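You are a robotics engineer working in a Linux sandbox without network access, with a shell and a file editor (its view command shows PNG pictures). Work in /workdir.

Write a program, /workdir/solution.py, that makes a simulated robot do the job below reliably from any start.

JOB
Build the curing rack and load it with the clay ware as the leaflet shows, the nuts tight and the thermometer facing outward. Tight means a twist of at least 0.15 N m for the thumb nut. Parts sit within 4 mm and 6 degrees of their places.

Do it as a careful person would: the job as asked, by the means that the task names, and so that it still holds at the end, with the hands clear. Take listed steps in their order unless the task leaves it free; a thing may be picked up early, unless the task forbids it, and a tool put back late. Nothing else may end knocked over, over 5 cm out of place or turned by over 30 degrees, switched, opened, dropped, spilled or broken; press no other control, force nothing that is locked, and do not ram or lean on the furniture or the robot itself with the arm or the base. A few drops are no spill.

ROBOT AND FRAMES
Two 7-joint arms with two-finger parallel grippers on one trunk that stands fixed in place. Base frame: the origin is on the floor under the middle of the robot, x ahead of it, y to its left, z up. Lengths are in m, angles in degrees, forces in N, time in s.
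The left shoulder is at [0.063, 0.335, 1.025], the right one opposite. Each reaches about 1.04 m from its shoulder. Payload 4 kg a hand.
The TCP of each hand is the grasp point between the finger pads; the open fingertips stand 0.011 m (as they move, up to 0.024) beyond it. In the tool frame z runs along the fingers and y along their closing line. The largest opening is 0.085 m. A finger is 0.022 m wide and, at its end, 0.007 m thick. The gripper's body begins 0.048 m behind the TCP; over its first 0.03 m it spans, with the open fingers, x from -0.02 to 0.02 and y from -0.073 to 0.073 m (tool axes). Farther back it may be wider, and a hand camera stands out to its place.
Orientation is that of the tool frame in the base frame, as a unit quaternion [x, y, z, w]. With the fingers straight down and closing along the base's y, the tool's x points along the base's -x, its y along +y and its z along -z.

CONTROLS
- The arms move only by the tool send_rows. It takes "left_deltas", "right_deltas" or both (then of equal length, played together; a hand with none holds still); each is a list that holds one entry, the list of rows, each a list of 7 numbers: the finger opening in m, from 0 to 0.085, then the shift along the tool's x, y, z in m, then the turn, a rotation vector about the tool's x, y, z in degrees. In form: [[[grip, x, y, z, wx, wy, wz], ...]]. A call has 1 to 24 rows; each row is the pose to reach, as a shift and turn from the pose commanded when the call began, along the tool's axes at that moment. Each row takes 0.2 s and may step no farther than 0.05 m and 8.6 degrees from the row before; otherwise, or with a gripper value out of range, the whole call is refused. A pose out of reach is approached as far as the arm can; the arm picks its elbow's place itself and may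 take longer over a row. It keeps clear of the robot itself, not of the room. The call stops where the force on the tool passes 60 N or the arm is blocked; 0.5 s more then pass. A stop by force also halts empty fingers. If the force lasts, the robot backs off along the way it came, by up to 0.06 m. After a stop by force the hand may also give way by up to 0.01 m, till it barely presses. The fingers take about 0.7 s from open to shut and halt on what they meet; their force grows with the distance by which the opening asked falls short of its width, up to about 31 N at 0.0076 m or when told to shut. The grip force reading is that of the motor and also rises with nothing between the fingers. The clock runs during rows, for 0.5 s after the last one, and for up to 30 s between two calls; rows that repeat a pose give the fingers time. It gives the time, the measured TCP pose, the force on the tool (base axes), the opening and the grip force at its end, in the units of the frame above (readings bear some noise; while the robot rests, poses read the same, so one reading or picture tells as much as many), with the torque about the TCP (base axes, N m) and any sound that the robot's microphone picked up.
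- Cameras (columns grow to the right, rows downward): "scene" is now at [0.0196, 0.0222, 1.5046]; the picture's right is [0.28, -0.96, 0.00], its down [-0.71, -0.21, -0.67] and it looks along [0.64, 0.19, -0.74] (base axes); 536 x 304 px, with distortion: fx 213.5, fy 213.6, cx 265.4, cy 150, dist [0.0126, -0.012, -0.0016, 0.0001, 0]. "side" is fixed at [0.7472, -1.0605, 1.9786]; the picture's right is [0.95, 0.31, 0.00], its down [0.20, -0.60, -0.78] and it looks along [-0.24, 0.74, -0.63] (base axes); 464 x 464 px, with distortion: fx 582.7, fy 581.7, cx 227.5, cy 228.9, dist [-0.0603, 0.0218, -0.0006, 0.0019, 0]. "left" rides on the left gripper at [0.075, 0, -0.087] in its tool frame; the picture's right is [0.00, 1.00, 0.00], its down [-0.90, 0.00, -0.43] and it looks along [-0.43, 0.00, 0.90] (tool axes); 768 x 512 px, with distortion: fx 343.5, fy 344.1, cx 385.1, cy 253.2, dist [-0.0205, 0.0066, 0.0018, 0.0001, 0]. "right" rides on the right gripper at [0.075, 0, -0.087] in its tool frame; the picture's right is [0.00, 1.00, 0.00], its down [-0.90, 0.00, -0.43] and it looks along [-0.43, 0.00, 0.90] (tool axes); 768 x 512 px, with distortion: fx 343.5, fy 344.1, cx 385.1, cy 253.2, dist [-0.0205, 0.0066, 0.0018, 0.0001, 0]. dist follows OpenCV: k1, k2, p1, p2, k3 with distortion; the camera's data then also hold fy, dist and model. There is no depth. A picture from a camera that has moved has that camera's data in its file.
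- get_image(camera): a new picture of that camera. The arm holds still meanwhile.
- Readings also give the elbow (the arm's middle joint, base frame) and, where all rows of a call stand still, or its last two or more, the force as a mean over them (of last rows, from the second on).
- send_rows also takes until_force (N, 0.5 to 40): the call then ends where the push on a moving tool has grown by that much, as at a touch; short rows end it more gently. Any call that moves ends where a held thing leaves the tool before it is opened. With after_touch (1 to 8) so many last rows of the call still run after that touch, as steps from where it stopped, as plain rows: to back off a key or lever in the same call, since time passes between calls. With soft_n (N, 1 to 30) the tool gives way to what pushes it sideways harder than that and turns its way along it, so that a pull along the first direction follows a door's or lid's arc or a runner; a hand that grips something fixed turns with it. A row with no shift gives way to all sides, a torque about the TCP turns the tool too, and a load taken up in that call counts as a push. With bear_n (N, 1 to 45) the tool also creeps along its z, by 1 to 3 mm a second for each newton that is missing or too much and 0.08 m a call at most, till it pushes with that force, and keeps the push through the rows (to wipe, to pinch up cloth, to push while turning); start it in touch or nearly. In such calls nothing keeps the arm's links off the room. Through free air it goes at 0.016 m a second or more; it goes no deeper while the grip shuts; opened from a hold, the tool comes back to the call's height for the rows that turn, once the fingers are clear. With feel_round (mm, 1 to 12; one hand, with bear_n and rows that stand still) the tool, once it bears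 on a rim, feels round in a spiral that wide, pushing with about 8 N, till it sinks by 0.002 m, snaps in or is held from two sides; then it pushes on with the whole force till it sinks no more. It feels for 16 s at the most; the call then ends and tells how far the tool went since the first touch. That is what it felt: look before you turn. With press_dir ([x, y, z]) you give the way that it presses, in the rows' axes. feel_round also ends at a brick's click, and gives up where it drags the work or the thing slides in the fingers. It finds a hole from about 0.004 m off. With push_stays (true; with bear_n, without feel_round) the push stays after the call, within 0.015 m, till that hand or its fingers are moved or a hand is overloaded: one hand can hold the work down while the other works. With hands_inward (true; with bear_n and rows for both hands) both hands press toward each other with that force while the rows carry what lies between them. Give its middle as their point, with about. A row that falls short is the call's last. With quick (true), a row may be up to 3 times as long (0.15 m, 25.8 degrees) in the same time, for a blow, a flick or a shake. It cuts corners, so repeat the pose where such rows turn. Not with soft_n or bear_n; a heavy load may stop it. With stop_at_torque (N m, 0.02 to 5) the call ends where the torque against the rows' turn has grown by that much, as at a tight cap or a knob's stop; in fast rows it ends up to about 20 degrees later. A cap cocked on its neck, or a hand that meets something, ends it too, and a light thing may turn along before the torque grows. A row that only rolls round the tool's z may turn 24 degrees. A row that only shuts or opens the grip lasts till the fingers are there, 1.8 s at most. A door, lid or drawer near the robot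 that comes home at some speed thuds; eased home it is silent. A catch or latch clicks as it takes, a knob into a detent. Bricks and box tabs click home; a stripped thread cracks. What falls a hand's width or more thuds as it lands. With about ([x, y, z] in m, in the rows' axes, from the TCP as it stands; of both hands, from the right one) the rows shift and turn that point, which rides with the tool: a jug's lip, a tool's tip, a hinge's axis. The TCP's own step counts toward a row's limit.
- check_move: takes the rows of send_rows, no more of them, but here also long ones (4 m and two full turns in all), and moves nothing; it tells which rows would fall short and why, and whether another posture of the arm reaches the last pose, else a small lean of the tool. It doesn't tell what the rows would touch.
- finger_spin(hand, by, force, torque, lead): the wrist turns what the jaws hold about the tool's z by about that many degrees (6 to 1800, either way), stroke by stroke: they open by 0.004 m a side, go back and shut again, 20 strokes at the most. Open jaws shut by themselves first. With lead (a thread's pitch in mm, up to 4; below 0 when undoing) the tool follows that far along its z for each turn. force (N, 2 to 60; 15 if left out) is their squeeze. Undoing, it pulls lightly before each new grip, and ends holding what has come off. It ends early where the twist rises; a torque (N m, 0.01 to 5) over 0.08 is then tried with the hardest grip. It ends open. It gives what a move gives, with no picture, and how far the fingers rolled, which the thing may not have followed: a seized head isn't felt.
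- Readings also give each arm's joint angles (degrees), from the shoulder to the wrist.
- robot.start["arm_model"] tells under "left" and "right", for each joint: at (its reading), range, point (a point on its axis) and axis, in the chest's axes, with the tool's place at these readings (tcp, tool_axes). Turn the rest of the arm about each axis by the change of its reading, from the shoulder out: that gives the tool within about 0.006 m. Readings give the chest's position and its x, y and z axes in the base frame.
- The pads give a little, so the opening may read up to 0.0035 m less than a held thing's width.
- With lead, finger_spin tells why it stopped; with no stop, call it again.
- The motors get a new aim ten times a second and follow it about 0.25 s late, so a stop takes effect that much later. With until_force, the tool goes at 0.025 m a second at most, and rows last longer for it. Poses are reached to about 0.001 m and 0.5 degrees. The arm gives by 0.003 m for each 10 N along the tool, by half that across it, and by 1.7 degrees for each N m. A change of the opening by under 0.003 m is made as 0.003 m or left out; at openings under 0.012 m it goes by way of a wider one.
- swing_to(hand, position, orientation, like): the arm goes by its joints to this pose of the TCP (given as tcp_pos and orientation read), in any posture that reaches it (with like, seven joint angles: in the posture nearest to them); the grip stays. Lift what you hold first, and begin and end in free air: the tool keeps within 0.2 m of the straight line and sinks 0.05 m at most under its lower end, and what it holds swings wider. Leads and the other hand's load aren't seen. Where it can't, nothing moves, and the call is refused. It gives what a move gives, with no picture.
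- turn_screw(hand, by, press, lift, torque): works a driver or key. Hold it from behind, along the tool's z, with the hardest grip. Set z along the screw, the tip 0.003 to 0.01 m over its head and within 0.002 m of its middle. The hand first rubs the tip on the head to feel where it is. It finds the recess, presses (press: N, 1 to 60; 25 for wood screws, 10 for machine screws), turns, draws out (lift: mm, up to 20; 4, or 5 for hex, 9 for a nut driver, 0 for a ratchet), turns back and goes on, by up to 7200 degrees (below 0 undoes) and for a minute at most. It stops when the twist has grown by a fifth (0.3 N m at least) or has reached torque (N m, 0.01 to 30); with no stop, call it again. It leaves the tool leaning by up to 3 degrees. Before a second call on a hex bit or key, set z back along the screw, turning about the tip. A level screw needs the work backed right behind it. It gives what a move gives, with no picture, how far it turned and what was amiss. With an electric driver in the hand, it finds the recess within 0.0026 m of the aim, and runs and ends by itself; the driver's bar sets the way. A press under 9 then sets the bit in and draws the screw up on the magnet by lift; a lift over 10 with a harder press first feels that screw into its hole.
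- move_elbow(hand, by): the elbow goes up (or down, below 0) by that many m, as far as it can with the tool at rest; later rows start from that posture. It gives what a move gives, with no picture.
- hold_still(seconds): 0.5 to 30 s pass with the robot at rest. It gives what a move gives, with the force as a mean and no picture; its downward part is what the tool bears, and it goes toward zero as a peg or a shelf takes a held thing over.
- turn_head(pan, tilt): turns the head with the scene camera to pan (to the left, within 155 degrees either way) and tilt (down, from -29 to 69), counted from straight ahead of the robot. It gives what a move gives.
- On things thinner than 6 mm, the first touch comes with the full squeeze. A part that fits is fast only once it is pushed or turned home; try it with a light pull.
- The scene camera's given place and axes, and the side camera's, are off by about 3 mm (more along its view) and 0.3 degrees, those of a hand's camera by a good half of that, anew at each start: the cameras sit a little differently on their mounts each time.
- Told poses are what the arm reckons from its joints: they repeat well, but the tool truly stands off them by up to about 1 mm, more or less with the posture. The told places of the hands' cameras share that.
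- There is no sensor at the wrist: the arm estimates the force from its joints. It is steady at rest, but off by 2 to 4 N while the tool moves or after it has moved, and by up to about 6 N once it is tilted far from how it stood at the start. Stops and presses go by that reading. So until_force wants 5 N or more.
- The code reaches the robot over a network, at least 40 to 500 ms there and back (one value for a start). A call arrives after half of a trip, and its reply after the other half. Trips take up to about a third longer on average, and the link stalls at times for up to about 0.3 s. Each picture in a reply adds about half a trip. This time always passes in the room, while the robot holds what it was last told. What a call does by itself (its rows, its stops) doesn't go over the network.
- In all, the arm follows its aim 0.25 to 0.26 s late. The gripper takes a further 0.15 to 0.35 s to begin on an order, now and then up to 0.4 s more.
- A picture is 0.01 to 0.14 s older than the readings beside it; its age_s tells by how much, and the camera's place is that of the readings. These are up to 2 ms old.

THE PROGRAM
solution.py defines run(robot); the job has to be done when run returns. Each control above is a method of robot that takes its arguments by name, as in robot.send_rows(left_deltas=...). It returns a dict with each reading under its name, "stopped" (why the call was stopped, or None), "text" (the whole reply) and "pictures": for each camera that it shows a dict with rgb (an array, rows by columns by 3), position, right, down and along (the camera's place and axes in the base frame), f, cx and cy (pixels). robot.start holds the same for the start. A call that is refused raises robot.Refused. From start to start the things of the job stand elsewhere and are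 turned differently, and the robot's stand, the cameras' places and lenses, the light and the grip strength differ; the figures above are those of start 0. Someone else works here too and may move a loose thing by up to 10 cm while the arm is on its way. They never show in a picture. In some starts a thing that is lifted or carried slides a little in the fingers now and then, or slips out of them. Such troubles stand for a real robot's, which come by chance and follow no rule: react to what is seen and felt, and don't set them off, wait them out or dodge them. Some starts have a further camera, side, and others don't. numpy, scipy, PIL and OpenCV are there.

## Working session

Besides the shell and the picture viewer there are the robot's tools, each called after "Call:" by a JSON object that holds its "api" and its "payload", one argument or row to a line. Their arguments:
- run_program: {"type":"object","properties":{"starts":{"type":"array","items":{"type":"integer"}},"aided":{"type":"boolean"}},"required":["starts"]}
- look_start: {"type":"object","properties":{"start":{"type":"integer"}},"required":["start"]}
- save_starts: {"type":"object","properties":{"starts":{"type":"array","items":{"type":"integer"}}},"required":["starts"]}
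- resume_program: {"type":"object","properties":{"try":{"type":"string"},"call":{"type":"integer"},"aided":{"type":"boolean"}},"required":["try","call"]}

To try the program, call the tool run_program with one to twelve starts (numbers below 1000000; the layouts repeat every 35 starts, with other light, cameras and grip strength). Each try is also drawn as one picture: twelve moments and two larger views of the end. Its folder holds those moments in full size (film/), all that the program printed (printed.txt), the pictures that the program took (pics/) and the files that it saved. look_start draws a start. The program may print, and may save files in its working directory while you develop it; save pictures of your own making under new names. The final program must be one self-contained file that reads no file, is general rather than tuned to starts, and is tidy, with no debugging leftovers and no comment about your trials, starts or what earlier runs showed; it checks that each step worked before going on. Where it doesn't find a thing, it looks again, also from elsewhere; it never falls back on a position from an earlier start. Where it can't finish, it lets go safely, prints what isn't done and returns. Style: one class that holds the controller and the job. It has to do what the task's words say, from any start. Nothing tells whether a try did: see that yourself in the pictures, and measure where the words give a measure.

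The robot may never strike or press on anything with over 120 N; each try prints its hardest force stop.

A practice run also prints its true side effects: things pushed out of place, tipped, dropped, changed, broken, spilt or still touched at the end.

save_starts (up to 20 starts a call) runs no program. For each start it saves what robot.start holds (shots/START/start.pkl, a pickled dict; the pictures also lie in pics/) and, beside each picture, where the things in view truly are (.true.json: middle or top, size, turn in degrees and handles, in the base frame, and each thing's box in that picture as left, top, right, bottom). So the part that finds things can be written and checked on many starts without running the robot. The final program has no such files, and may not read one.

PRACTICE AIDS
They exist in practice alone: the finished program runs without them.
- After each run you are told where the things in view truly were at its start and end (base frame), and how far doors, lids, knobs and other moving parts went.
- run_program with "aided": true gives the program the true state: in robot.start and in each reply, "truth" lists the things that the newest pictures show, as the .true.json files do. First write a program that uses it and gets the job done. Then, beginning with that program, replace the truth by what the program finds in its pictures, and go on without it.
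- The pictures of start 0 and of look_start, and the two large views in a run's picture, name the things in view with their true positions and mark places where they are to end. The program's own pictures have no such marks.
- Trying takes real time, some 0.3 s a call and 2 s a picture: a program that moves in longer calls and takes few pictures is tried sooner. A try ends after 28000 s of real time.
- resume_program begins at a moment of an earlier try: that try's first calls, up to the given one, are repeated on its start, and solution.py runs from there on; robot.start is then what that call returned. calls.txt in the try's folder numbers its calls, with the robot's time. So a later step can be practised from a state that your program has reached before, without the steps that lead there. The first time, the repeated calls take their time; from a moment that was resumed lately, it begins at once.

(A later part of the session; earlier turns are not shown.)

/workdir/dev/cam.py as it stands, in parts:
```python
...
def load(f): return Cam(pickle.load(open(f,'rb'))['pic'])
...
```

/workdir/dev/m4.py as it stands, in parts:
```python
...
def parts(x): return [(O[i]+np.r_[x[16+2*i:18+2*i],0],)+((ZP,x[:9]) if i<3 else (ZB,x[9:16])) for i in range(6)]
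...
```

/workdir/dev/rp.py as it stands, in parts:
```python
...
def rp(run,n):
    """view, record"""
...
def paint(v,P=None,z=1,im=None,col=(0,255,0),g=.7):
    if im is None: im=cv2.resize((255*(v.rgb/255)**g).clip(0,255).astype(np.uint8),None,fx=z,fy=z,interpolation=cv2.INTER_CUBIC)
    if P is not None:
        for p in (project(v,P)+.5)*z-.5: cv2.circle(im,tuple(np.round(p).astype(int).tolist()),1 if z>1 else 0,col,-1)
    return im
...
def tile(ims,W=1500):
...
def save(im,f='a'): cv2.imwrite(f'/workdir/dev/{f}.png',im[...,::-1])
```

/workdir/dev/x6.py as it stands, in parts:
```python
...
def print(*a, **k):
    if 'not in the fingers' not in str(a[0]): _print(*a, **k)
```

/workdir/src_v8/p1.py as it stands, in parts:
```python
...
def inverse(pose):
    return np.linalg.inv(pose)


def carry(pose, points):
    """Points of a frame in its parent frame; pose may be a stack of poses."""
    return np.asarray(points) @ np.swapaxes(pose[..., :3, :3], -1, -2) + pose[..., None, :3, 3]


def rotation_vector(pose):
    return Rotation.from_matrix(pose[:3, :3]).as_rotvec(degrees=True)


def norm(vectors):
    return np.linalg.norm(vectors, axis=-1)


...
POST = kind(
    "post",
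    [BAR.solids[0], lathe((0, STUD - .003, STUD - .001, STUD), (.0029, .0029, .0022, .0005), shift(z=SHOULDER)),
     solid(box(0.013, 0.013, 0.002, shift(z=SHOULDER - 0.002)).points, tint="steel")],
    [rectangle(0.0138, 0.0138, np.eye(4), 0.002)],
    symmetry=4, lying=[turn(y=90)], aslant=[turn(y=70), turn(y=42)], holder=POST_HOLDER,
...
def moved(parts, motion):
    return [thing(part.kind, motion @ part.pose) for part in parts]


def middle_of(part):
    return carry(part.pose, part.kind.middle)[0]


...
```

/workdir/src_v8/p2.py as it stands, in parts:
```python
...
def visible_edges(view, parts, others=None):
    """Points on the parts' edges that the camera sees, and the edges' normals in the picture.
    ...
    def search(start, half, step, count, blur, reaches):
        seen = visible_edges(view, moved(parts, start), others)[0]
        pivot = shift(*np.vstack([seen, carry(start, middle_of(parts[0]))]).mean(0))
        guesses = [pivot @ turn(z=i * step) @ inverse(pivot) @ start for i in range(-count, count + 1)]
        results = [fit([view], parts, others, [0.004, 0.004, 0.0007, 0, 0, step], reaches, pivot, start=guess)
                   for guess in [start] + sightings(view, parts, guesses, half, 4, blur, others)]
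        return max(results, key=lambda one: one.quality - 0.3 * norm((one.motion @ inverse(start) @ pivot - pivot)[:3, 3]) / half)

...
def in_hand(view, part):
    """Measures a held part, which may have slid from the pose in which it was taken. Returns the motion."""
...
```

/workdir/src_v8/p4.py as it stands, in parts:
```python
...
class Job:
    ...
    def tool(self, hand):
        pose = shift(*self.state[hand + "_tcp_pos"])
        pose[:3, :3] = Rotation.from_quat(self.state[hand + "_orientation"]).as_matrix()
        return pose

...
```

```bash
cd /workdir; cat src/p2.py
```

```text
# ------------------------------------------------------------------- pictures


def make_view(picture, opening=None, mount=np.eye(4)):
    """A picture, undistorted, with its projection; for a hand's camera also the hand at this opening."""
    told = shift(*picture["position"])
    told[:3, :3] = Rotation.from_matrix(np.array([picture["right"], picture["down"], picture["along"]]).T).as_matrix()
    lens = np.array([[picture["f"], 0, picture["cx"]], [0, picture.get("fy", picture["f"]), picture["cy"]], [0, 0, 1]])
    rgb = np.ascontiguousarray(picture["rgb"][..., :3], np.float32)
    maps = cv2.initUndistortRectifyMap(lens, np.array(picture.get("dist", [0] * 5), float), None, lens,
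                                       rgb.shape[1::-1], cv2.CV_32FC1)
    rgb = cv2.GaussianBlur(cv2.remap(rgb, *maps, cv2.INTER_CUBIC, borderMode=cv2.BORDER_REPLICATE), (0, 0), 0.7)
    view = Record(rgb=np.maximum(rgb, 0), lens=lens, projection=lens @ inverse(told @ mount)[:3],
                  eye=(told @ mount)[:3, 3], tool=told @ inverse(CAMERA), maps={})
    view.dx, view.dy = (cv2.Sobel(view.rgb, -1, i, 1 - i, scale=0.125) for i in (1, 0))
    view.hand = [] if opening is None else [thing(hand_kind(round(opening * 1000)), view.tool)]
    view.clear, view.changed = uncovered(view, view.hand), None
    return view


def project(view, points):
    image = points @ view.projection[:, :3].T + view.projection[:, 3]
    return image[..., :2] / np.maximum(image[..., 2:], 0.005)


def sample(image, pixels):
    """Values of an image at a two-dimensional array of pixels; zero outside it."""
    return cv2.remap(image, np.clip(pixels, -9, 9999).astype(np.float32), None, cv2.INTER_LINEAR)


def uncovered(view, parts):
    """The mask of the pixels that none of the parts covers."""
    mask = np.zeros(view.rgb.shape[:2], np.uint8)
    mask[4:-4, 4:-4] = 1
    for part in parts:
        for piece in part.kind.solids:
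            outline = cv2.convexHull(project(view, carry(part.pose, piece.points)).clip(-9999, 9999).astype(np.int32))
            cv2.fillConvexPoly(mask, outline, 0)
            cv2.polylines(mask, [outline], True, 0, 9)
    return mask


def changes(view, earlier):
    """The mask of the pixels around which a view differs from an earlier one from the same place."""
    planes = [(one.projection @ shift(z=BOARD))[:, [0, 1, 3]] for one in (view, earlier)]
    before = cv2.warpPerspective(earlier.rgb, planes[0] @ inverse(planes[1]), view.rgb.shape[1::-1], borderMode=cv2.BORDER_REPLICATE)
    now, before = (np.log(cv2.GaussianBlur(rgb, (0, 0), 0.8) + 25) for rgb in (view.rgb, before))
    now -= np.median((now - before)[::4, ::4], axis=(0, 1))
    excess = now - np.clip(now, cv2.erode(before, None), cv2.dilate(before, None))
    return view.clear * cv2.dilate((cv2.blur(norm(excess), (9, 9)) > 0.04).astype(np.uint8), np.ones((7, 7)))


def novelty(views, part):
    """From 1 where the views show a change all along the part's length to -1 where they show none; 0 out of sight."""
    spine = carry(part.pose, np.linspace(0.1, 1.9, 12)[:, None] * part.kind.middle)
    changed = seen = np.zeros(12, bool)
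    for view in views:
        pixels = project(view, spine)[None]
        seen, changed = seen | (sample(view.clear, pixels) > 0), changed | (sample(view.changed, pixels) > 0)
    return np.mean(2.0 * changed - seen)


def camera_mount(views):
    """How a hand's camera sits off its told place, from the edges of the open fingers."""
    edges = np.vstack([np.c_[np.linspace(a, b, 49)[np.linspace(1, 47, n).round().astype(int)],
                             np.tile(np.subtract(b, a), (n, 1))] for a, b, n in FINGER_EDGES]) / 1000
    edges = np.vstack([edges, edges * [1, -1, 1, -1, 1, -1]])
    spread = np.array([0.001, 0.001, 0.002, 0.09, 0.09, 0.09, 0.3])

    def mount(x):
        return shift(*x[:3]) @ turn(*x[3:6])

    def pixels(x, ahead=0.0):
        image = carry(inverse(CAMERA @ mount(x)), edges[:, :3] + ahead * edges[:, 3:]) @ views[0].lens.T
        return image[:, :2] / image[:, 2:]

    def rises(view, x, steps):
        places = pixels(x)[:, None] + steps[:, None] * normals[:, None]
        return sample(view.dx, places).mean(2) * normals[:, :1] + sample(view.dy, places).mean(2) * normals[:, 1:]

    x, rows = np.zeros(7), np.arange(len(edges))
    normals = (pixels(x, 0.01) - pixels(x))[:, ::-1] * [1, -1]
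    normals /= norm(normals)[:, None]
    slopes = np.stack([((pixels(1e-4 * way) - pixels(x)) * normals).sum(1) / 1e-4 for way in np.eye(7)[:3]])
    profiles = np.mean([rises(view, x, np.arange(-40, 40.1, 0.5)).clip(0, 10) for view in views], 0)
    grid = np.array(list(itertools.product(*[np.arange(-r, r + 0.1, 0.4) / 1000 for r in (5, 5, 8)])))
    x[:3] = grid[profiles[rows, (2 * (grid @ slopes + 40)).round().astype(int).clip(0, 160)].sum(1).argmax()]
    for reach in (2.5, 1.5):
        steps, start = np.arange(-reach - 0.5, reach + 0.6, 0.5), pixels(x)
        profiles = np.array([rises(view, x, steps) for view in views])
        best = profiles[..., 1:-1].argmax(2) + 1
        a, b, c = (np.take_along_axis(profiles, best[..., None] + i, 2)[..., 0] for i in (-1, 0, 1))
        offsets, sure = steps[best] + 0.25 * (a - c) / np.minimum(a - 2 * b + c, -1e-6), (b > 2.5) & (b >= a) & (b >= c)
        x = least_squares(lambda y: np.r_[(((pixels(y) - start) * normals).sum(1) + y[6] - offsets)[sure],
                                          np.tile(0.1 * y / spread, 40 * len(views))],
                          x, loss="cauchy", f_scale=0.4, x_scale=spread).x
    return mount(x)


def hidden(eye, points, part, margin=0.0):
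    """Which points the part, grown by the margin, hides from the eye."""
    def nearby(body):
        along = np.clip(((body.middle - local) * sight).sum(1) / (sight * sight).sum(1), 0, 1)
        return np.flatnonzero(norm(local + along[:, None] * sight - body.middle) < body.radius + abs(margin))

    back = inverse(part.pose)
    local = carry(back, points)
    sight = carry(back, eye) - local
    near, found = nearby(part.kind), np.zeros(len(points), bool)
    if len(near):
        normals, offsets = part.kind.planes[:, :3].T, part.kind.planes[:, 3] - margin
        rate = sight[near] @ normals + 1e-12
        cross = -(local[near] @ normals + offsets) / rate
        enter = np.maximum.reduceat(np.where(rate < 0, cross, 0), part.kind.first_planes, 1).clip(0)
        found[near] = (enter < np.minimum.reduceat(np.where(rate > 0, cross, 1), part.kind.first_planes, 1)).any(1)
    return found


def silhouette(view, points, count):
    """Evenly spaced points of the outline of a convex cloud, each with the outline's direction."""
    pixels = project(view, points).astype(np.float32)
    order = cv2.convexHull(pixels, returnPoints=False)[:, 0]
    order = np.r_[order, order[0]]
    length = np.r_[0, np.cumsum(norm(np.diff(pixels[order], axis=0)))]
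    count = int(np.clip(min(length[-1] / 4, norm(np.diff(points[order], axis=0)).sum() / 0.0025), 8, count))
    steps = ((np.arange(count) + 0.5) * length[-1] / count + [[0], [-1.5], [1.5]]) % (length[-1] + 1e-6)
    here, before, after = np.stack([np.interp(steps, length, points[order, i]) for i in range(3)], 2)
    return np.hstack([here, (after - before) / (norm(after - before)[:, None] + 1e-12)])


def visible_edges(view, parts, others=None):
    """Points on the parts' edges that the camera sees, and the edges' normals in the picture.

    With others given, what these, the hand and the picture's border hide is left out as well."""
    edges = []
    for part in parts:
        edges.append(np.hstack([carry(part.pose, part.kind.edges[:, :3]), part.kind.edges[:, 3:] @ part.pose[:3, :3].T]))
        edges += [silhouette(view, carry(part.pose, piece.skin), 64) for piece in part.kind.solids if piece.skin is not None]
    edges = np.vstack(edges)
    points = edges[:, :3]
    pixels = project(view, points)
    along = project(view, points + 1e-4 * edges[:, 3:]) - pixels
    seen = norm(along) > 0.02 * 1e-4 * view.lens[0, 0] / norm(points - view.eye)
    blockers = [(part, -0.0005) for part in parts]
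    if others is not None:
        seen &= ((pixels > 5) & (pixels < np.array(view.rgb.shape[1::-1]) - 6)).all(1)
        blockers += [(part, 0.001) for part in view.hand + others]
    for part, margin in blockers:
        if seen.any():
            seen[seen] = ~hidden(view.eye, points[seen], part, margin)
    along = along[seen] / norm(along[seen])[:, None]
    return points[seen], np.c_[along[:, 1], -along[:, 0]]


def nearest_edges(view, points, normals, reach):
    """For each point, how many pixels along its normal the best picture edge lies, and its strength."""
    steps = np.arange(-reach - 0.5, reach + 0.6, 0.5)
    pixels = project(view, points)[:, None] + steps[:, None] * normals[:, None]
    dx, dy = sample(view.dx, pixels), sample(view.dy, pixels)
    nx, ny = normals[:, 0, None, None], normals[:, 1, None, None]
    across, aside = norm(dx * nx + dy * ny), norm(dy * nx - dx * ny)
    inner = across[:, 1:-1]
    peak = (inner >= across[:, 2:]) & (inner > across[:, :-2]) & (aside[:, 1:-1] < 0.6 * inner)
    merit = peak * np.sqrt(inner) * np.exp(-(steps[1:-1] / reach) ** 2)
    rows, best = np.arange(len(points)), merit.argmax(1) + 1
    a, b, c = (across[rows, best + i] for i in (-1, 0, 1))
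    return steps[best] + 0.25 * (a - c) / np.minimum(a - 2 * b + c, -1e-6), b * peak.any(1)


def fit(views, parts, others, freedom, reaches=(5, 3, 2, 2), pivot=None, focus=1.0, start=np.eye(4)):
    """Moves the parts as one body onto the pictures' edges, beginning with the motion start.

    freedom is the likely size of the shift along and the turn about each axis of the pivot; edges farther from
    it than focus count less. Returns the motion, its quality (0 to about 2) and the share of edges in view."""
    def equations(view, reach):
        points, normals = visible_edges(view, moved(parts, motion), others)
        if len(points) < 8:
            return np.zeros((0, 8))
        offsets, strength = nearest_edges(view, points, normals, reach)
        pixels, arms = project(view, points), points - centre
        ways = [pivot[:3, i] for i in range(3)] + [np.cross(pivot[:3, i], arms) for i in range(3)]
        slopes = np.stack([((project(view, points + 1e-5 * way) - pixels) * normals).sum(1) for way in ways], 1)
        return np.c_[slopes * scale / 1e-5, offsets, np.minimum(strength / 8, 1) / (1 + (norm(arms) / focus) ** 2)]

    def rating(view):
        group = moved(parts, motion)
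        points, normals = visible_edges(view, group, others)
        if len(points) < 8:
            return 0.0, 0.0
        offsets, strength = nearest_edges(view, points, normals, 2)
        match = np.mean(np.minimum(strength / 4, 1) * (abs(offsets) < 1.2))
        likeness = scan(view, group[0], points, normals, np.zeros((1, 3)), 1.5)[0]
        return match + likeness, len(points) / max(len(visible_edges(view, group)[0]), 1)

    pivot = shift(*carry(start, middle_of(parts[0]))[0]) if pivot is None else pivot
    scale = np.r_[freedom[:3], np.radians(freedom[3:])]
    total, motion = np.zeros(6), start
    for reach in reaches:
        centre = carry(motion @ inverse(start), pivot[:3, 3])
        rows = np.vstack([equations(view, reach) for view in views])
        if not len(rows):
            break
        slopes, offsets, trust, step = rows[:, :6], rows[:, 6], rows[:, 7], np.zeros(6)
        for spread in (reach, reach / 2, reach / 4, reach / 4):
            weights = trust / (1 + ((offsets - slopes @ step) / spread) ** 2)
            step = np.linalg.solve(slopes.T @ (slopes * weights[:, None]) + np.eye(6), slopes.T @ (weights * offsets) - total)
        total += step
        motion = pivot @ shift(*(total * scale)[:3]) @ turn(*np.degrees(total * scale)[3:]) @ inverse(pivot) @ start
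    quality, share = np.mean([rating(view) for view in views], 0)
    return Record(motion=motion, quality=quality, share=share)


def best_of(results):
    return max(results, key=lambda result: result.quality)


def direction_map(view, blur):
    """Edge directions as doubled angles, so that texture averages out; and where the view is clear."""
    if blur not in view.maps:
        xx, yy, xy = ((a * b) @ np.ones(3, np.float32) for a, b in
                      ((view.dx, view.dx), (view.dy, view.dy), (view.dx, view.dy)))
        weight = view.clear / (xx + yy + 30)
        layers = cv2.merge([(xx - yy) * weight, 2 * xy * weight, view.clear.astype(np.float32)])
        view.maps[blur] = cv2.GaussianBlur(layers, (0, 0), blur)
    return view.maps[blur]


def tint_map(view, tint):
    """How well each pixel has the tint (0 to 1) against the picture's usual colour; and where the view is clear."""
    if tint not in view.maps:
        logs = np.log(view.rgb + 6)
        red, green, blue = cv2.split(logs - np.median(logs[::4, ::4][view.clear[::4, ::4] > 0], axis=0).astype(np.float32))
        value = {"dark": (-0.5 - green) / 0.5,
                 "blue": (blue - red - 0.45) / 0.3,
                 "brass": (green - blue - 0.3) / 0.3,
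                 "steel": np.minimum((blue - red + 0.15) / 0.4, (green + 0.8) / 0.3)}[tint]
        view.maps[tint] = cv2.merge([np.clip(value, 0, 1) * view.clear, view.clear.astype(np.float32)])
    return view.maps[tint]


def scan(view, part, points, normals, offsets, blur):
    """How well the picture shows these edges, and the part's tint within its outline, at each of the offsets."""
    moves = (view.projection[:, :3] @ offsets.T).astype(np.float32)[:, None]

    def values(image, places):
        u, v, w = (view.projection[:, :3] @ places.T + view.projection[:, 3:]).astype(np.float32)[..., None] + moves
        w = 1 / np.maximum(w, 0.02)
        return cv2.remap(image, u * w, v * w, cv2.INTER_LINEAR)

    found, (nx, ny) = values(direction_map(view, blur), points), normals.T.astype(np.float32)
    score = (nx * nx - ny * ny) @ found[..., 0] + 2 * nx * ny @ found[..., 1]
    score /= np.maximum(found[..., 2].sum(0), 0.6 * len(points))
    for piece in part.kind.solids:
        if piece.tint:
            middle = carry(part.pose, piece.middle)
            spokes = silhouette(view, carry(part.pose, piece.points), 12)[:, :3] - middle
            sums = [values(tint_map(view, piece.tint), middle + length * spokes).sum(0).T
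                    for length in (0.7, 1.15 + 0.004 / norm(spokes)[:, None])]
            inside, outside = (tinted / np.maximum(clear, 0.4 * len(spokes)) for tinted, clear in sums)
            score += 0.6 * (inside - outside) - 1.5 * np.maximum(0.35 - inside, 0) * (part.kind is NUT)
    return score


def sightings(view, parts, guesses, half, count, blur, others=None, mask=None, plane=np.eye(4)):
    """The most promising motions of the parts in a square of the plane, up to half its side from the guessed ones.

    What the others hide is left out. With a mask, only places count where the part's middle falls on it."""
    part = parts[0]
    stride = 1.5 * blur * max(view.eye[2] - carry(guesses[0], middle_of(part))[0, 2], 0.08) / view.lens[0, 0]
    steps = np.linspace(-half, half, 1 + 2 * int(np.ceil(half / stride)))
    offsets = np.stack(np.meshgrid(steps, steps), -1).reshape(-1, 2) @ plane[:3, :2].T
    peaks = []
    for guess in guesses:
        group, scores = moved(parts, guess), np.zeros(len(offsets), np.float32)
        usable = scores == 0 if mask is None else sample(mask, project(view, middle_of(group[0]) + offsets)[None])[0] > 0
        points, normals = visible_edges(view, group, others) if usable.any() else ((), ())
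        if len(points):
            few = np.linspace(0, len(points) - 1, min(len(points), 50 if mask is not None else 400)).astype(int)
            scores[usable] = scan(view, group[0], points[few], normals[few], offsets[usable], blur)
            scores *= scores == cv2.dilate(scores.reshape(len(steps), -1), np.ones((5, 5))).ravel()
            peaks += [(scores[i], shift(*offsets[i]) @ guess) for i in np.argsort(-scores)[:3] if scores[i] > 0]
    kept = []
    for _, motion in sorted(peaks, key=lambda peak: -peak[0]):
        points = carry(motion @ part.pose, part.kind.points)
        if all(norm(points - other).max() > 3 * stride for _, other in kept):
            kept.append((motion, points))
            if len(kept) == count:
                break
    return [motion for motion, _ in kept]


def is_large(part):
    return part.kind.radius > 0.1


def yaw_step(part):
    """How finely the part's turn about the upright has to be searched; zero where it can't be seen."""
    if part.kind.symmetry == ROUND and abs(part.pose[2, 2]) > 0.8:
        return 0.0
    return 4.0 if is_large(part) else 15.0


def locate(view, parts, others, half=0.01, sweep=0.0, start=np.eye(4)):
    """Finds parts that lie within half of where start puts them, turned about the upright by no more than sweep."""
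    def search(start, half, step, count, blur, reaches):
        seen = visible_edges(view, moved(parts, start), others)[0]
        pivot = shift(*np.vstack([seen, carry(start, middle_of(parts[0]))]).mean(0))
        guesses = [pivot @ turn(z=i * step) @ inverse(pivot) @ start for i in range(-count, count + 1)]
        results = [fit([view], parts, others, [0.004, 0.004, 0.0007, 0, 0, step], reaches, pivot, start=guess)
                   for guess in [start] + sightings(view, parts, guesses, half, 4, blur, others)]
        return max(results, key=lambda one: one.quality - 0.3 * norm((one.motion @ inverse(start) @ pivot - pivot)[:3, 3]) / half)

    step = yaw_step(parts[0])
    count = int(sweep / step) if step else 0
    if not is_large(parts[0]):
        return search(start, half, step, count, 1.5, (4, 3, 2))
    return search(search(start, half, step, count, 4.0, (6, 4, 3, 2)).motion, 0.007, 1.0, 3, 1.0, (3, 2, 2))


def find(views, parts, known, number, backdrop=()):
    """Searches the views for like groups of parts, given as one rests at the origin. Returns rated motions.

    Places are left out where nothing has changed or, if that isn't known, where known things but the backdrop's kinds are seen."""
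    part, large = parts[0], is_large(parts[0])
    period = 360 / part.kind.symmetry if abs(part.pose[2, 2]) > 0.8 else 360
    yaws = np.arange(0, period, yaw_step(part) * (1 if large else 1.5)) if yaw_step(part) else [0]
    half = 0.5 if large else 0.05
    tiles = [(0.5, 0.1)] if large else list(itertools.product(np.arange(0.25, 0.9, 0.1), np.arange(-0.6, 0.8, 0.1)))
    rough = []
    for view in views:
        mask = uncovered(view, view.hand + [other for other in known if all(other.kind is not one for one in backdrop)])
        shown = [tile for tile in tiles if large or mask_meets(view, mask, middle_of(part) + (*tile, 0), half)]
        guesses, mask = [shift(*tile) @ turn(z=yaw) for tile in shown for yaw in yaws], mask if view.changed is None else view.changed
        for guess in sightings(view, parts, guesses, half, 4 if large else 10, 4.0 if large else 1.5, mask=mask) if shown else []:
            result = fit([view], parts, known, [0.004, 0.004, 0, 0, 0, yaw_step(part)], (6, 4, 2) if large else (3, 2), start=guess)
            rough.append((result.quality * min(2 * result.share, 1), result.motion))
    rated = []
    for _, guess in apart(rough, part, 0.01)[:2 * number + 3]:
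        results = [locate(view, parts, known, 0.008, min(period / 2, 8 if large else 45), guess) for view in views
                   if mask_meets(view, view.clear, carry(guess, middle_of(part))[0], 0)]
        results = [result for result in results if result.share > 0.5]
        if results:
            rated.append((sum(result.quality for result in results) / (len(results) + 0.2), best_of(results).motion))
    return apart(rated, part, part.kind.radius * 0.6)


def find_leaflet(scene, views):
    """The leaflet's stand as the head sees it, measured more closely where a hand's view shows enough of it."""
    leaflet = [thing(LEAFLET, shift(z=COUNTER))]
    guesses = [shift(0.6, 0.1) @ turn(z=yaw) for yaw in range(-20, 21, 4)]
    motion = best_of(locate(scene, leaflet, [], 0.03, 4, guess)
                     for guess in sightings(scene, leaflet, guesses, 0.3, 8, 4.0)).motion
    for view in views:
        result = fit([view], leaflet, [], [0.008, 0.008, 0, 0, 0, 1.5], (12, 8, 4, 2), start=motion)
        if result.share > 0.2 and result.quality > 1.2:
            motion = result.motion
    return moved(leaflet, motion)


def mask_meets(view, mask, middle, half):
    """Whether some of a level square around the middle falls on the mask."""
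    points = middle + np.array(list(itertools.product((-half, 0, half), (-half, 0, half), (0,))))
    return sample(mask, project(view, points)[None]).any()


def apart(rated, part, distance):
    """The rated motions, best first, without those that put the part near a better one."""
    kept = []
    for rating, motion in sorted(rated, key=lambda pair: -pair[0]):
        if all(norm(carry(motion - other, middle_of(part)))[0] > distance for _, other in kept):
            kept.append((rating, motion))
    return kept


def turned_to(part, turned):
    """The motion that gives the part this turn and leaves the middle of its main body in place."""
    middle = part.kind.solids[0].middle
    return shift(*carry(part.pose, middle)[0]) @ turned @ shift(*-middle) @ inverse(part.pose)


def grounded(part, turned, level, view):
    """The motion that gives the part this turn and moves it along the view's line of sight until it rests on the level."""
    motion, sight = turned_to(part, turned), middle_of(part) - view.eye
    return shift(*(sight * (level - lowest(moved([part], motion)[0])) / sight[2])) @ motion


def resting(views, parts, others, turned, level, half):
    """Measures parts that rest on a level with about this turn."""
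    sweep = yaw_step(thing(parts[0].kind, turned))
    result = locate(views[-1], parts, others, half, sweep, grounded(parts[0], turned, level, views[0]))
    if len(views) == 1:
        return result
    return fit(views, parts, others, [0.002, 0.002, 0.0007, 0, 0, sweep / 4], start=result.motion)


def leaning(views, parts, others, start, spread=8):
    """Measures parts in any attitude near the start. A nut's underside has faint edges, which is allowed for."""
    part = parts[0]
    result = fit(views, parts, others, [0.005, 0.005, 0.005, spread, spread, spread * (part.kind.symmetry != ROUND)],
                 (6, 5, 4, 3, 2, 2), start @ part.pose @ shift(*part.kind.middle), start=start)
    eyes = carry(inverse(result.motion @ part.pose), [view.eye for view in views])
    result.quality += 0.18 * (part.kind is NUT) * np.mean(eyes[:, 2] < -0.2 * norm(eyes))
    return result


def toppled(views, part, others, levels, half, tumbled):
    """Measures a post or thermometer that isn't upright: flat on one of the levels, else aslant as far as the views show it.

    If it may have tumbled, one view is searched for all its attitudes, and two for its depth in the first."""
    axis, sight, starts = part.pose[:3, 2], middle_of(part) - views[0].eye, []
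    if tumbled and len(views) == 1:
        guesses = [grounded(part, turn(z=yaw) @ turn(*rotation_vector(pose)), levels[0], views[0])
                   for pose in part.kind.lying + part.kind.aslant for yaw in range(0, 360, 10)]
        starts = sightings(views[0], [part], guesses, half, 12, 1.5, others)
    elif tumbled:
        plane = np.eye(4)
        plane[:3, :3] = np.linalg.qr(np.c_[sight, axis, np.cross(sight, axis)])[0]
        guesses = [turned_to(part, turn(*lean * plane[:3, 2]) @ turn(*rotation_vector(part.pose)) @ turn(z=roll))
                   for lean in range(-60, 61, 6) for roll in (0, 30, -30)]
        starts = sightings(views[-1], [part], guesses, 0.04, 12, 1.5, others, plane=plane)
    if tumbled or abs(axis[2]) > 0.01:
        starts += [np.eye(4), locate(views[-1], [part], others, half, yaw_step(part)).motion]
    aslant = best_of([Record(motion=np.eye(4), quality=0)] + [leaning(views, [part], others, start) for start in starts])
    rough = moved([part], aslant.motion)[0]
    flats = [turn(z=bearing(rough.pose[:3, 2]) - bearing(pose[:3, 2])) @ turn(*rotation_vector(pose)) for pose in part.kind.lying]
    flat = max(flats, key=lambda one: one[:3, 1] @ rough.pose[:3, 1])
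    result = best_of(resting(views, [rough], others, flat, level, half) for level in (levels if starts else [lowest(part)]))
    result.motion = result.motion @ aslant.motion
    result = aslant if aslant.quality > result.quality + 0.2 / len(views) else result
    if part.kind is POST:
        result.motion = post_as_gripped(views, result.motion @ part.pose, others) @ inverse(part.pose)
    return result


def post_as_gripped(views, pose, others):
    """A fallen post's pose with a face upward, as the pads will roll it, and with the stud at the end that shows one."""
    def evidence(one):
        results = [fit([view], [thing(TIP, one)], others + [thing(BAR, one)], [0.0005] * 3 + [0] * 3, (2, 2)) for view in views]
        return sum(result.quality - 0.6 for result in results if result.share)

    pose = shift(*pose[:3, 3]) @ turn(z=bearing(pose[:3, 2])) @ turn(y=angle_between(pose[:3, 2], UP))
    other = pose @ shift(z=SHOULDER) @ turn(x=180)
    return other if evidence(other) > evidence(pose) + 0.2 else pose


def at_rest(views, parts, others, levels, tumbled=False):
    """Measures parts that rest near their poses: upright on one of the levels, else aslant or fallen.

    A round part that may have tumbled is tried with its axis in all directions."""
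    def lean(start, spread=8):
        return leaning(views, parts, others, start, spread)

    part, half = parts[0], 0.028 if tumbled and len(views) == 1 else 0.012
    if part.kind.holder:
        standing = part.pose[2, 2] > 0.99
        results = [resting(views, parts, others, turn(z=heading(part.pose)), level, half) for level in levels if standing or tumbled]
        if not standing or tumbled and not part.base and best_of(results).quality < 1.5:
            results.append(toppled(views, part, others, levels, half, tumbled))
        return best_of(results)
    starts = (np.eye(4), locate(views[-1], parts, others, half, yaw_step(part)).motion) if is_fallen(part) else ()
    fallen = [lean(start) for start in starts]
    if fallen and not tumbled:
        return best_of(fallen)
    upright = best_of(resting(views, parts, others, turn(z=heading(part.pose)), level, half) for level in levels)
    free = best_of(fallen or [lean(upright.motion), lean(np.eye(4))])
    if tumbled and part.kind.symmetry == ROUND:
        rough = moved(parts, best_of([upright, free]).motion)[0]
        turns = [turn(z=yaw) @ turn(y=tilt) for tilt, step in zip(range(0, 181, 30), (360, 60, 36, 30, 36, 60, 360))
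                 for yaw in range(0, 360, step)]
        free = best_of([free] + [lean(turned_to(rough, one) @ rough.pose @ inverse(part.pose), 12) for one in turns])
        free = best_of([free, lean(free.motion)])
    slant = np.radians(angle_between((free.motion @ part.pose)[:3, 2], UP)) * part.kind.radius
    plain = slant > (0.004 if len(views) > 1 or is_large(part) else 0.007)
    return free if plain and free.quality > upright.quality + 0.05 else upright


def dial_side(view, part):
    """1 if the thermometer's face lies as its pose says, -1 if on the other side, 0 if the view can't tell."""
    def grey(radius):
        return sample(view.rgb, project(view, circle(radius, disc)[:, :3])[None])[0].mean(1)

    eye = carry(inverse(part.pose @ DIAL), view.eye)[0]
    disc = part.pose @ DIAL @ shift(z=0.007 * np.sign(eye[2]))
    if norm(eye) > 0.3 or abs(eye[2]) < 0.45 * norm(eye) or not sample(view.clear, project(view, disc[None, None, :3, 3])).all():
        return 0
    hub = min(grey(radius).min() for radius in (0.0005, 0.0015, 0.0025)) < 0.85 * np.median(grey(0.007))
    return int(np.sign(eye[2])) * (1 if hub else -1)


def in_hand(view, part):
    """Measures a held part, which may have slid from the pose in which it was taken. Returns the motion."""
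    def merit(result):
        return result.quality - min(25 * norm(carry(result.motion - np.eye(4), carry(part.pose, part.kind.points))).max(), 0.3)

    pivot = view.tool @ shift(z=fingertip(part.kind.width) - 0.01)
    firm = fit([view], [part], [], [0.0006, 0.0004, 0.0006, 0.3, 0.7, 0.3], (4, 3, 2, 2), pivot)
    pitches = [pivot @ turn(y=pitch) @ inverse(pivot) for pitch in ((0, -3, 3) if is_large(part) else (0, -5, 5, -10, 10, -16, 16))]
    slips = pitches + sightings(view, [part], pitches, 0.014, 12, 1.5, [], plane=view.tool @ turn(x=90))
    loose = max((fit([view], [part], [], [0.002, 0.0004, 0.002, 0.5, 3, 1], (8, 5, 3, 2, 2), pivot, start=slip)
                 for slip in slips), key=merit)
    return (loose if is_large(part) or merit(loose) > merit(firm) + 0.16 else firm).motion


def stem_swing(view, part):
    """How far a held thermometer has rolled between the pads, which only its stem shows. Returns the motion."""
    pivot = part.pose @ DIAL
    result = best_of(fit([view], [thing(STEM, part.pose)], [thing(CASE, part.pose)], [0, 0, 0, 1.5, 0, 2], (3, 2, 2), pivot,
                         start=pivot @ turn(z=roll) @ inverse(pivot)) for roll in range(-12, 13, 3))
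    return result.motion if result.quality > 0.8 else np.eye(4)
```

```bash
cd /workdir/dev; export OMP_NUM_THREADS=1 OPENBLAS_NUM_THREADS=1; cat > r1.py <<'E'
from rp import *
ims=[]
for n in (49,57,62,67,72):
    v,d=rp('038_start76',n)
    if not d.load: print(n,'noload'); continue
    p=d.parts[d.load[0]]; p.pose=v.tool@inverse(d.load[3])
    m=in_hand(v,p); q=moved([p],m)[0]
    t=min([t for t in d.true if t.kind is POST],key=lambda t:norm(middle_of(t)-middle_of(p)))
    print(n,t.t,'true in tool',carry(inverse(v.tool),middle_of(t))*1000,'nominal',carry(inverse(v.tool),middle_of(p))*1000,'fit',carry(inverse(v.tool),middle_of(q))*1000, rotation_vector(inverse(v.tool)@m@v.tool))
    im=paint(v,visible_edges(v,[q],[])[0],3)
    im=paint(v,visible_edges(v,[p],[])[0],3,im,(255,0,0))
    ims.append(im[150*3:400*3,330*3:440*3])
    ims.append(paint(v,None,3)[150*3:400*3,330*3:440*3])
save(tile(ims,1700))
E
python3 r1.py
```

```text
49 {'name': 'square post', 'centre': [0.322, 0.039, 1.035], 'size': [0.014, 0.014, 0.108], 'yaw': -96.0, 'tilt': 0, 'foot_top_z': [0.981, 1.089]} true in tool [[-2.8044 -0.828  18.4958]] nominal [[-1.4946 -0.     17.8613]] fit [[-1.8119 -0.0245 18.0125]] [ 0.2729 -0.1774  0.0286]
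57 {'name': 'square post', 'centre': [0.32, 0.18, 1.016], 'size': [0.014, 0.014, 0.108], 'yaw': 173.0, 'tilt': 5, 'foot_top_z': [0.961, 1.07]} true in tool [[-5.5183  0.8419 37.7223]] nominal [[-1.8058  0.     17.8319]] fit [[-6.5378  0.0128 31.8138]] [  0.003  -11.6645  -0.0431]
62 {'name': 'square post', 'centre': [0.322, 0.176, 1.034], 'size': [0.014, 0.014, 0.108], 'yaw': 173.0, 'tilt': 6, 'foot_top_z': [0.98, 1.089]} true in tool [[-5.4103  0.7923 38.3763]] nominal [[-1.8058  0.     17.8319]] fit [[-2.173   0.0116 25.2004]] [ -0.0212 -11.5959   0.1232]
67 {'name': 'square post', 'centre': [0.322, 0.178, 1.039], 'size': [0.014, 0.014, 0.108], 'yaw': 174.0, 'tilt': 4, 'foot_top_z': [0.985, 1.094]} true in tool [[ 1.2045  1.2702 25.4271]] nominal [[-1.8058  0.     17.8319]] fit [[-4.8104 -0.1807 30.1353]] [ -0.1066 -11.2705  -0.1087]
72 {'name': 'square post', 'centre': [0.331, -0.082, 0.994], 'size': [0.014, 0.014, 0.108], 'yaw': -180.0, 'tilt': 3, 'foot_top_z': [0.94, 1.048]} true in tool [[ 0.5984  0.5064 24.4828]] nominal [[-1.8058  0.     17.8319]] fit [[-7.5751  0.1776 28.3453]] [  0.13   -15.7232   0.3101]
```

View /workdir/dev/a.png

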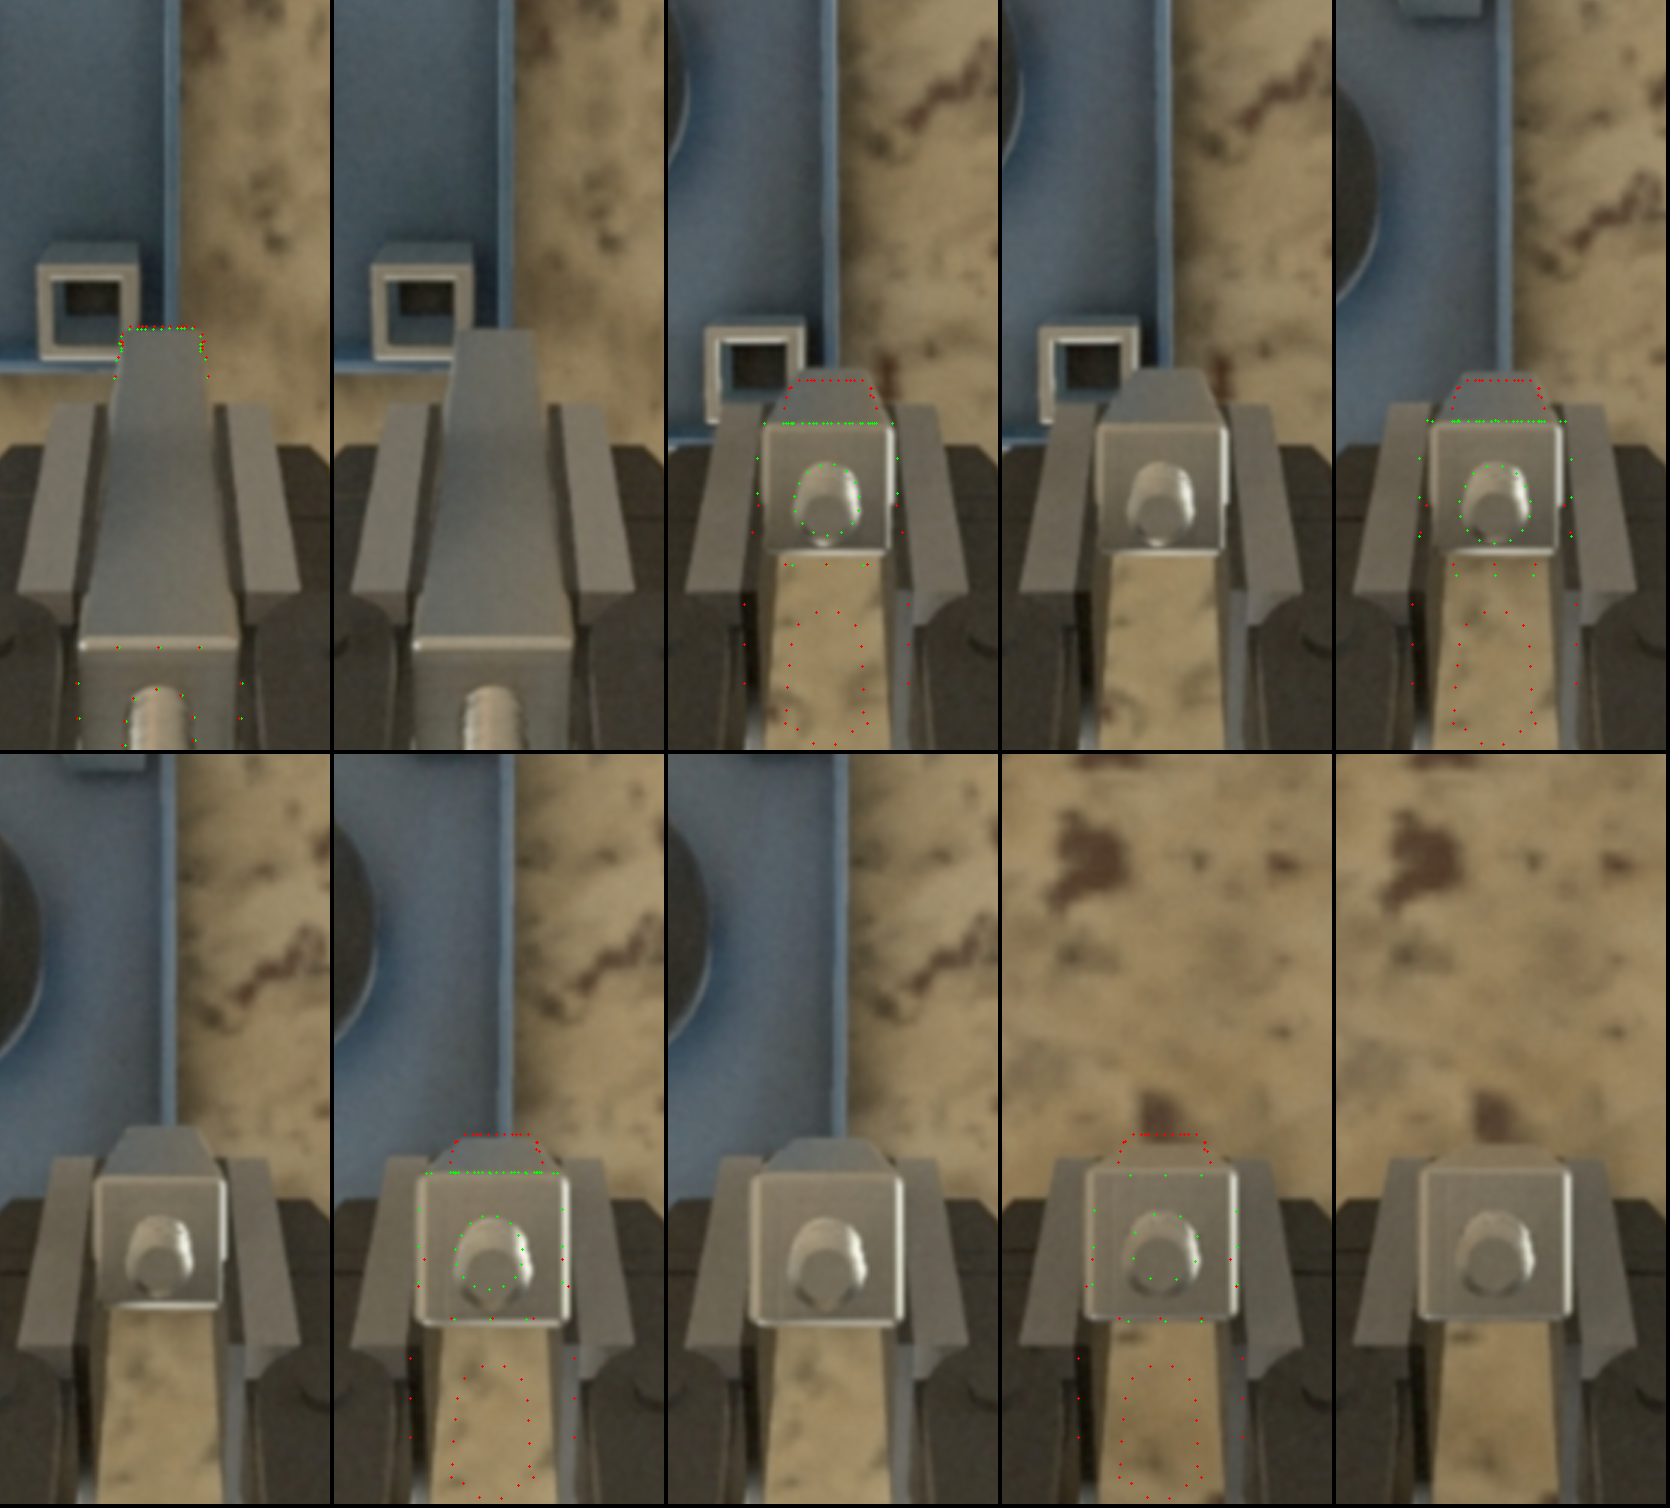

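```bash
cd /workdir/dev; export OMP_NUM_THREADS=1 OPENBLAS_NUM_THREADS=1; cat > r2.py <<'E'
from rp import *
import re
cases=[]
for lg in sorted(glob.glob('/workdir/runs/0[23]*/log.txt')):
    run=lg.split('/')[-2]
    for l in open(lg):
        m=re.search(r'measure_load v(\d+) (SLID )?(\w+)\(.*err\[([^ \]]*)',l)
        if m: cases.append((run,int(m[1]),m[3],bool(m[2]),m[4]))
from collections import Counter
print(Counter((c[2],c[3]) for c in cases))
for c in cases:
    if c[2]!='deck' and (c[3] or max(abs(float(x)) for x in c[4].split(','))>2.5): print(c)
pickle.dump(cases,open('r2.pkl','wb'))
E
python3 r2.py
```

```text
Counter({('post', False): 340, ('nut', False): 178, ('pot', False): 153, ('beaker', False): 64, ('deck', True): 48, ('thermometer', False): 44, ('deck', False): 25, ('post', True): 23, ('pot', True): 6, ('thermometer', True): 4, ('beaker', True): 1})
('020_start0', 62, 'post', True, '-0.9,1.4,2.5')
('020_start0', 63, 'post', True, '0.3,0.3,-1.0')
('020_start0', 70, 'post', True, '0.7,-0.7,1.7')
('020_start0', 71, 'post', True, '0.5,0.6,-0.5')
('020_start14', 17, 'pot', False, '-0.6,0.0,-4.9')
('020_start14', 18, 'pot', False, '0.0,-0.3,-4.8')
('020_start14', 52, 'post', True, '-2.4,2.2,0.6')
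('020_start14', 53, 'post', True, '0.2,0.9,0.5')
('020_start14', 69, 'post', True, '0.9,0.8,-3.7')
('020_start14', 70, 'post', False, '1.2,0.5,-3.3')
('020_start14', 71, 'post', False, '1.2,0.5,-3.2')
('020_start14', 72, 'post', False, '-0.5,1.7,-3.5')
('020_start14', 73, 'post', False, '0.4,1.4,-3.6')
('020_start14', 92, 'post', True, '-0.0,-0.0,-1.7')
('020_start2', 100, 'nut', False, '-123.9,-4.4,30.0')
('020_start2', 101, 'nut', False, '-125.8,-3.7,13.0')
('020_start2', 102, 'nut', False, '-125.3,-4.6,13.9')
('020_start2', 103, 'nut', False, '-125.3,-4.6,13.8')
('020_start2', 104, 'nut', False, '-125.7,-3.5,12.8')
('020_start20', 100, 'nut', False, '-107.2,-60.5,26.6')
('020_start20', 101, 'nut', False, '-108.5,-61.1,10.0')
('020_start3', 11, 'pot', False, '0.9,2.7,2.2')
('020_start3', 22, 'pot', True, '0.8,2.1,-0.1')
('020_start3', 23, 'pot', False, '1.0,2.7,0.4')
('020_start3', 27, 'pot', False, '0.4,3.1,0.7')
('020_start3', 28, 'pot', False, '0.8,2.6,-0.0')
('020_start3', 29, 'pot', True, '1.4,3.2,0.5')
('020_start3', 30, 'pot', False, '1.4,3.3,0.8')
('020_start3', 101, 'nut', False, '-125.7,2.4,27.8')
('020_start3', 102, 'nut', False, '-127.2,2.7,13.9')
('020_start5', 36, 'post', True, '-0.6,-1.1,-4.3')
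('020_start5', 37, 'post', False, '0.2,-1.4,-4.8')
('020_start5', 38, 'post', False, '0.0,-1.4,-5.1')
('020_start5', 39, 'post', False, '-0.6,-1.2,-4.1')
('020_start5', 40, 'post', False, '0.3,-0.6,-4.8')
('020_start5', 41, 'post', False, '-1.1,-1.1,-4.0')
('020_start5', 42, 'post', False, '-1.2,-0.9,-4.3')
('020_start5', 43, 'post', False, '0.0,-0.8,-4.1')
('020_start5', 44, 'post', False, '-1.2,-0.8,-4.4')
('020_start5', 45, 'post', False, '-1.1,-0.8,-4.5')
('020_start5', 102, 'nut', False, '-13.6,-126.9,29.2')
('020_start5', 103, 'nut', False, '-12.4,-125.1,13.3')
('020_start5', 104, 'nut', False, '-11.6,-125.9,11.7')
('020_start62', 86, 'nut', False, '-1.1,-125.2,28.5')
('020_start62', 87, 'nut', False, '-2.6,-126.4,11.8')
('020_start62', 88, 'nut', False, '-2.5,-126.4,11.9')
('020_start62', 94, 'beaker', False, '-6.5,-3.4,-9.0')
('020_start62', 95, 'beaker', False, '-6.5,-3.1,-8.5')
('025_start3', 25, 'pot', False, '0.6,3.1,-2.1')
('025_start3', 31, 'pot', False, '1.4,2.8,-1.6')
('025_start3', 32, 'pot', False, '1.0,3.0,-1.6')
('025_start3', 33, 'pot', True, '1.5,-0.6,-3.6')
('025_start3', 34, 'pot', False, '0.6,-0.6,-3.5')
('025_start3', 38, 'pot', False, '2.4,2.0,-3.1')
('025_start3', 43, 'pot', False, '0.8,2.6,-1.9')
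('025_start3', 44, 'pot', False, '1.1,2.8,-2.3')
('025_start3', 50, 'post', True, '0.2,0.5,-3.3')
('025_start3', 51, 'post', False, '0.8,0.7,-3.6')
('025_start3', 52, 'post', False, '0.9,0.8,-4.1')
('025_start3', 53, 'post', False, '0.7,0.7,-4.0')
('025_start3', 54, 'post', False, '0.3,1.1,-3.9')
('025_start3', 55, 'post', False, '0.2,0.2,-3.9')
('025_start3', 56, 'post', False, '1.1,0.0,-3.7')
('025_start3', 57, 'post', False, '0.4,0.9,-3.5')
('025_start3', 58, 'post', False, '1.1,0.2,-3.5')
('025_start3', 59, 'post', False, '1.1,0.4,-3.9')
('025_start3', 60, 'post', False, '0.1,1.0,-4.3')
('025_start3', 61, 'post', False, '0.6,0.6,-3.7')
('025_start3', 62, 'post', False, '0.8,0.7,-4.4')
('025_start3', 63, 'post', False, '0.2,0.8,-3.5')
('025_start3', 64, 'post', False, '1.0,0.7,-3.5')
('025_start3', 65, 'post', False, '0.4,1.0,-4.3')
('025_start3', 66, 'post', False, '1.5,0.5,-4.5')
('025_start3', 67, 'post', False, '1.3,0.3,-4.4')
('025_start3', 68, 'post', False, '0.5,0.6,-4.4')
('025_start3', 69, 'post', False, '1.2,0.3,-3.6')
('025_start3', 70, 'post', False, '0.1,-0.2,-3.7')
('025_start3', 117, 'nut', False, '0.8,2.8,-0.2')
('028_start0', 33, 'post', True, '1.2,-0.5,1.2')
('028_start14', 56, 'post', True, '-0.2,1.4,0.4')
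('028_start14', 159, 'nut', False, '-124.4,14.6,28.2')
('028_start14', 173, 'beaker', False, '-2.7,-0.0,-8.0')
('028_start20', 149, 'nut', False, '-111.1,-60.8,28.7')
('028_start3', 168, 'nut', False, '-124.9,2.4,27.4')
('028_start50', 160, 'nut', False, '-123.3,-25.2,28.0')
('032_start3', 20, 'nut', False, '0.0,1.2,-3.7')
('032_start3', 93, 'nut', False, '-123.2,3.1,21.4')
('033_start3', 146, 'nut', False, '-255.8,-172.0,-83.8')
('033_start3', 152, 'nut', False, '-255.1,-171.5,-83.2')
('033_start3', 158, 'nut', False, '-255.2,-172.3,-83.0')
('033_start3', 164, 'nut', False, '216.4,126.2,195.3')
('033_start3', 170, 'nut', False, '-125.6,2.3,23.4')
('034_start0', 29, 'pot', True, '0.7,-0.4,-0.6')
('034_start0', 128, 'nut', False, '78.2,-99.1,29.1')
('034_start0', 131, 'nut', False, '80.2,-100.4,29.2')
('034_start0', 167, 'thermometer', False, '0.3,-0.4,-2.7')
('034_start0', 185, 'thermometer', False, '1.3,-0.8,-2.7')
('034_start0', 190, 'thermometer', False, '-1.6,0.6,-2.6')
('034_start0', 201, 'thermometer', False, '-0.9,-0.0,-2.6')
('034_start0', 248, 'thermometer', False, '0.7,1.4,-2.6')
('034_start0', 253, 'thermometer', True, '-0.1,2.6,-2.7')
('034_start0', 257, 'thermometer', True, '0.0,2.3,-3.2')
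('034_start0', 262, 'thermometer', True, '0.1,2.6,-3.5')
('034_start0', 267, 'thermometer', True, '-0.1,2.0,-4.3')
('034_start0', 271, 'thermometer', False, '2.2,0.1,-2.9')
('034_start0', 286, 'thermometer', False, '-0.5,-0.9,-2.6')
('034_start0', 292, 'thermometer', False, '-0.5,-1.0,-3.0')
('034_start14', 43, 'post', True, '-1.8,1.4,-3.2')
('034_start14', 46, 'post', True, '-1.3,1.8,-1.0')
('034_start14', 116, 'nut', False, '-122.9,16.4,26.9')
('036_start20', 64, 'post', True, '0.5,0.2,-2.2')
('036_start20', 69, 'post', False, '9.1,-9.6,0.9')
('036_start20', 80, 'post', False, '9.2,-9.4,0.5')
('036_start20', 92, 'post', False, '9.0,-10.6,1.9')
('036_start20', 105, 'post', False, '9.4,-9.2,1.0')
('036_start20', 120, 'post', False, '9.1,-9.7,0.0')
('036_start20', 148, 'post', False, '10.3,-10.1,1.3')
('036_start3', 169, 'post', True, '-0.1,0.7,0.0')
('036_start3', 173, 'post', True, '-0.5,0.8,-1.1')
('036_start3', 193, 'post', False, '0.3,0.6,-2.6')
('036_start3', 197, 'post', False, '0.3,1.5,-2.6')
('037_start20', 159, 'post', True, '-1.5,6.3,-4.5')
('037_start3', 23, 'pot', True, '1.4,0.5,-1.8')
('038_start0', 136, 'nut', False, '78.6,-99.6,29.1')
('038_start0', 138, 'nut', False, '80.0,-101.0,29.2')
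('038_start0', 162, 'beaker', True, '-0.4,-1.0,-2.3')
('038_start71', 119, 'nut', False, '-106.3,-62.4,27.5')
('038_start74', 23, 'pot', True, '-0.2,-0.6,-0.1')
('038_start74', 41, 'post', True, '0.5,-0.5,0.8')
('038_start74', 129, 'nut', False, '81.2,-100.0,27.9')
('038_start74', 132, 'nut', False, '81.6,-99.3,29.0')
('038_start76', 57, 'post', True, '1.1,3.0,4.6')
('038_start76', 62, 'post', True, '1.3,4.1,12.9')
('038_start76', 67, 'post', True, '1.6,2.5,-3.0')
('038_start76', 72, 'post', True, '0.3,5.0,-7.6')
('038_start76', 170, 'nut', False, '-12.3,-129.8,29.4')
('038_start78', 127, 'nut', False, '-123.2,6.3,29.8')
```

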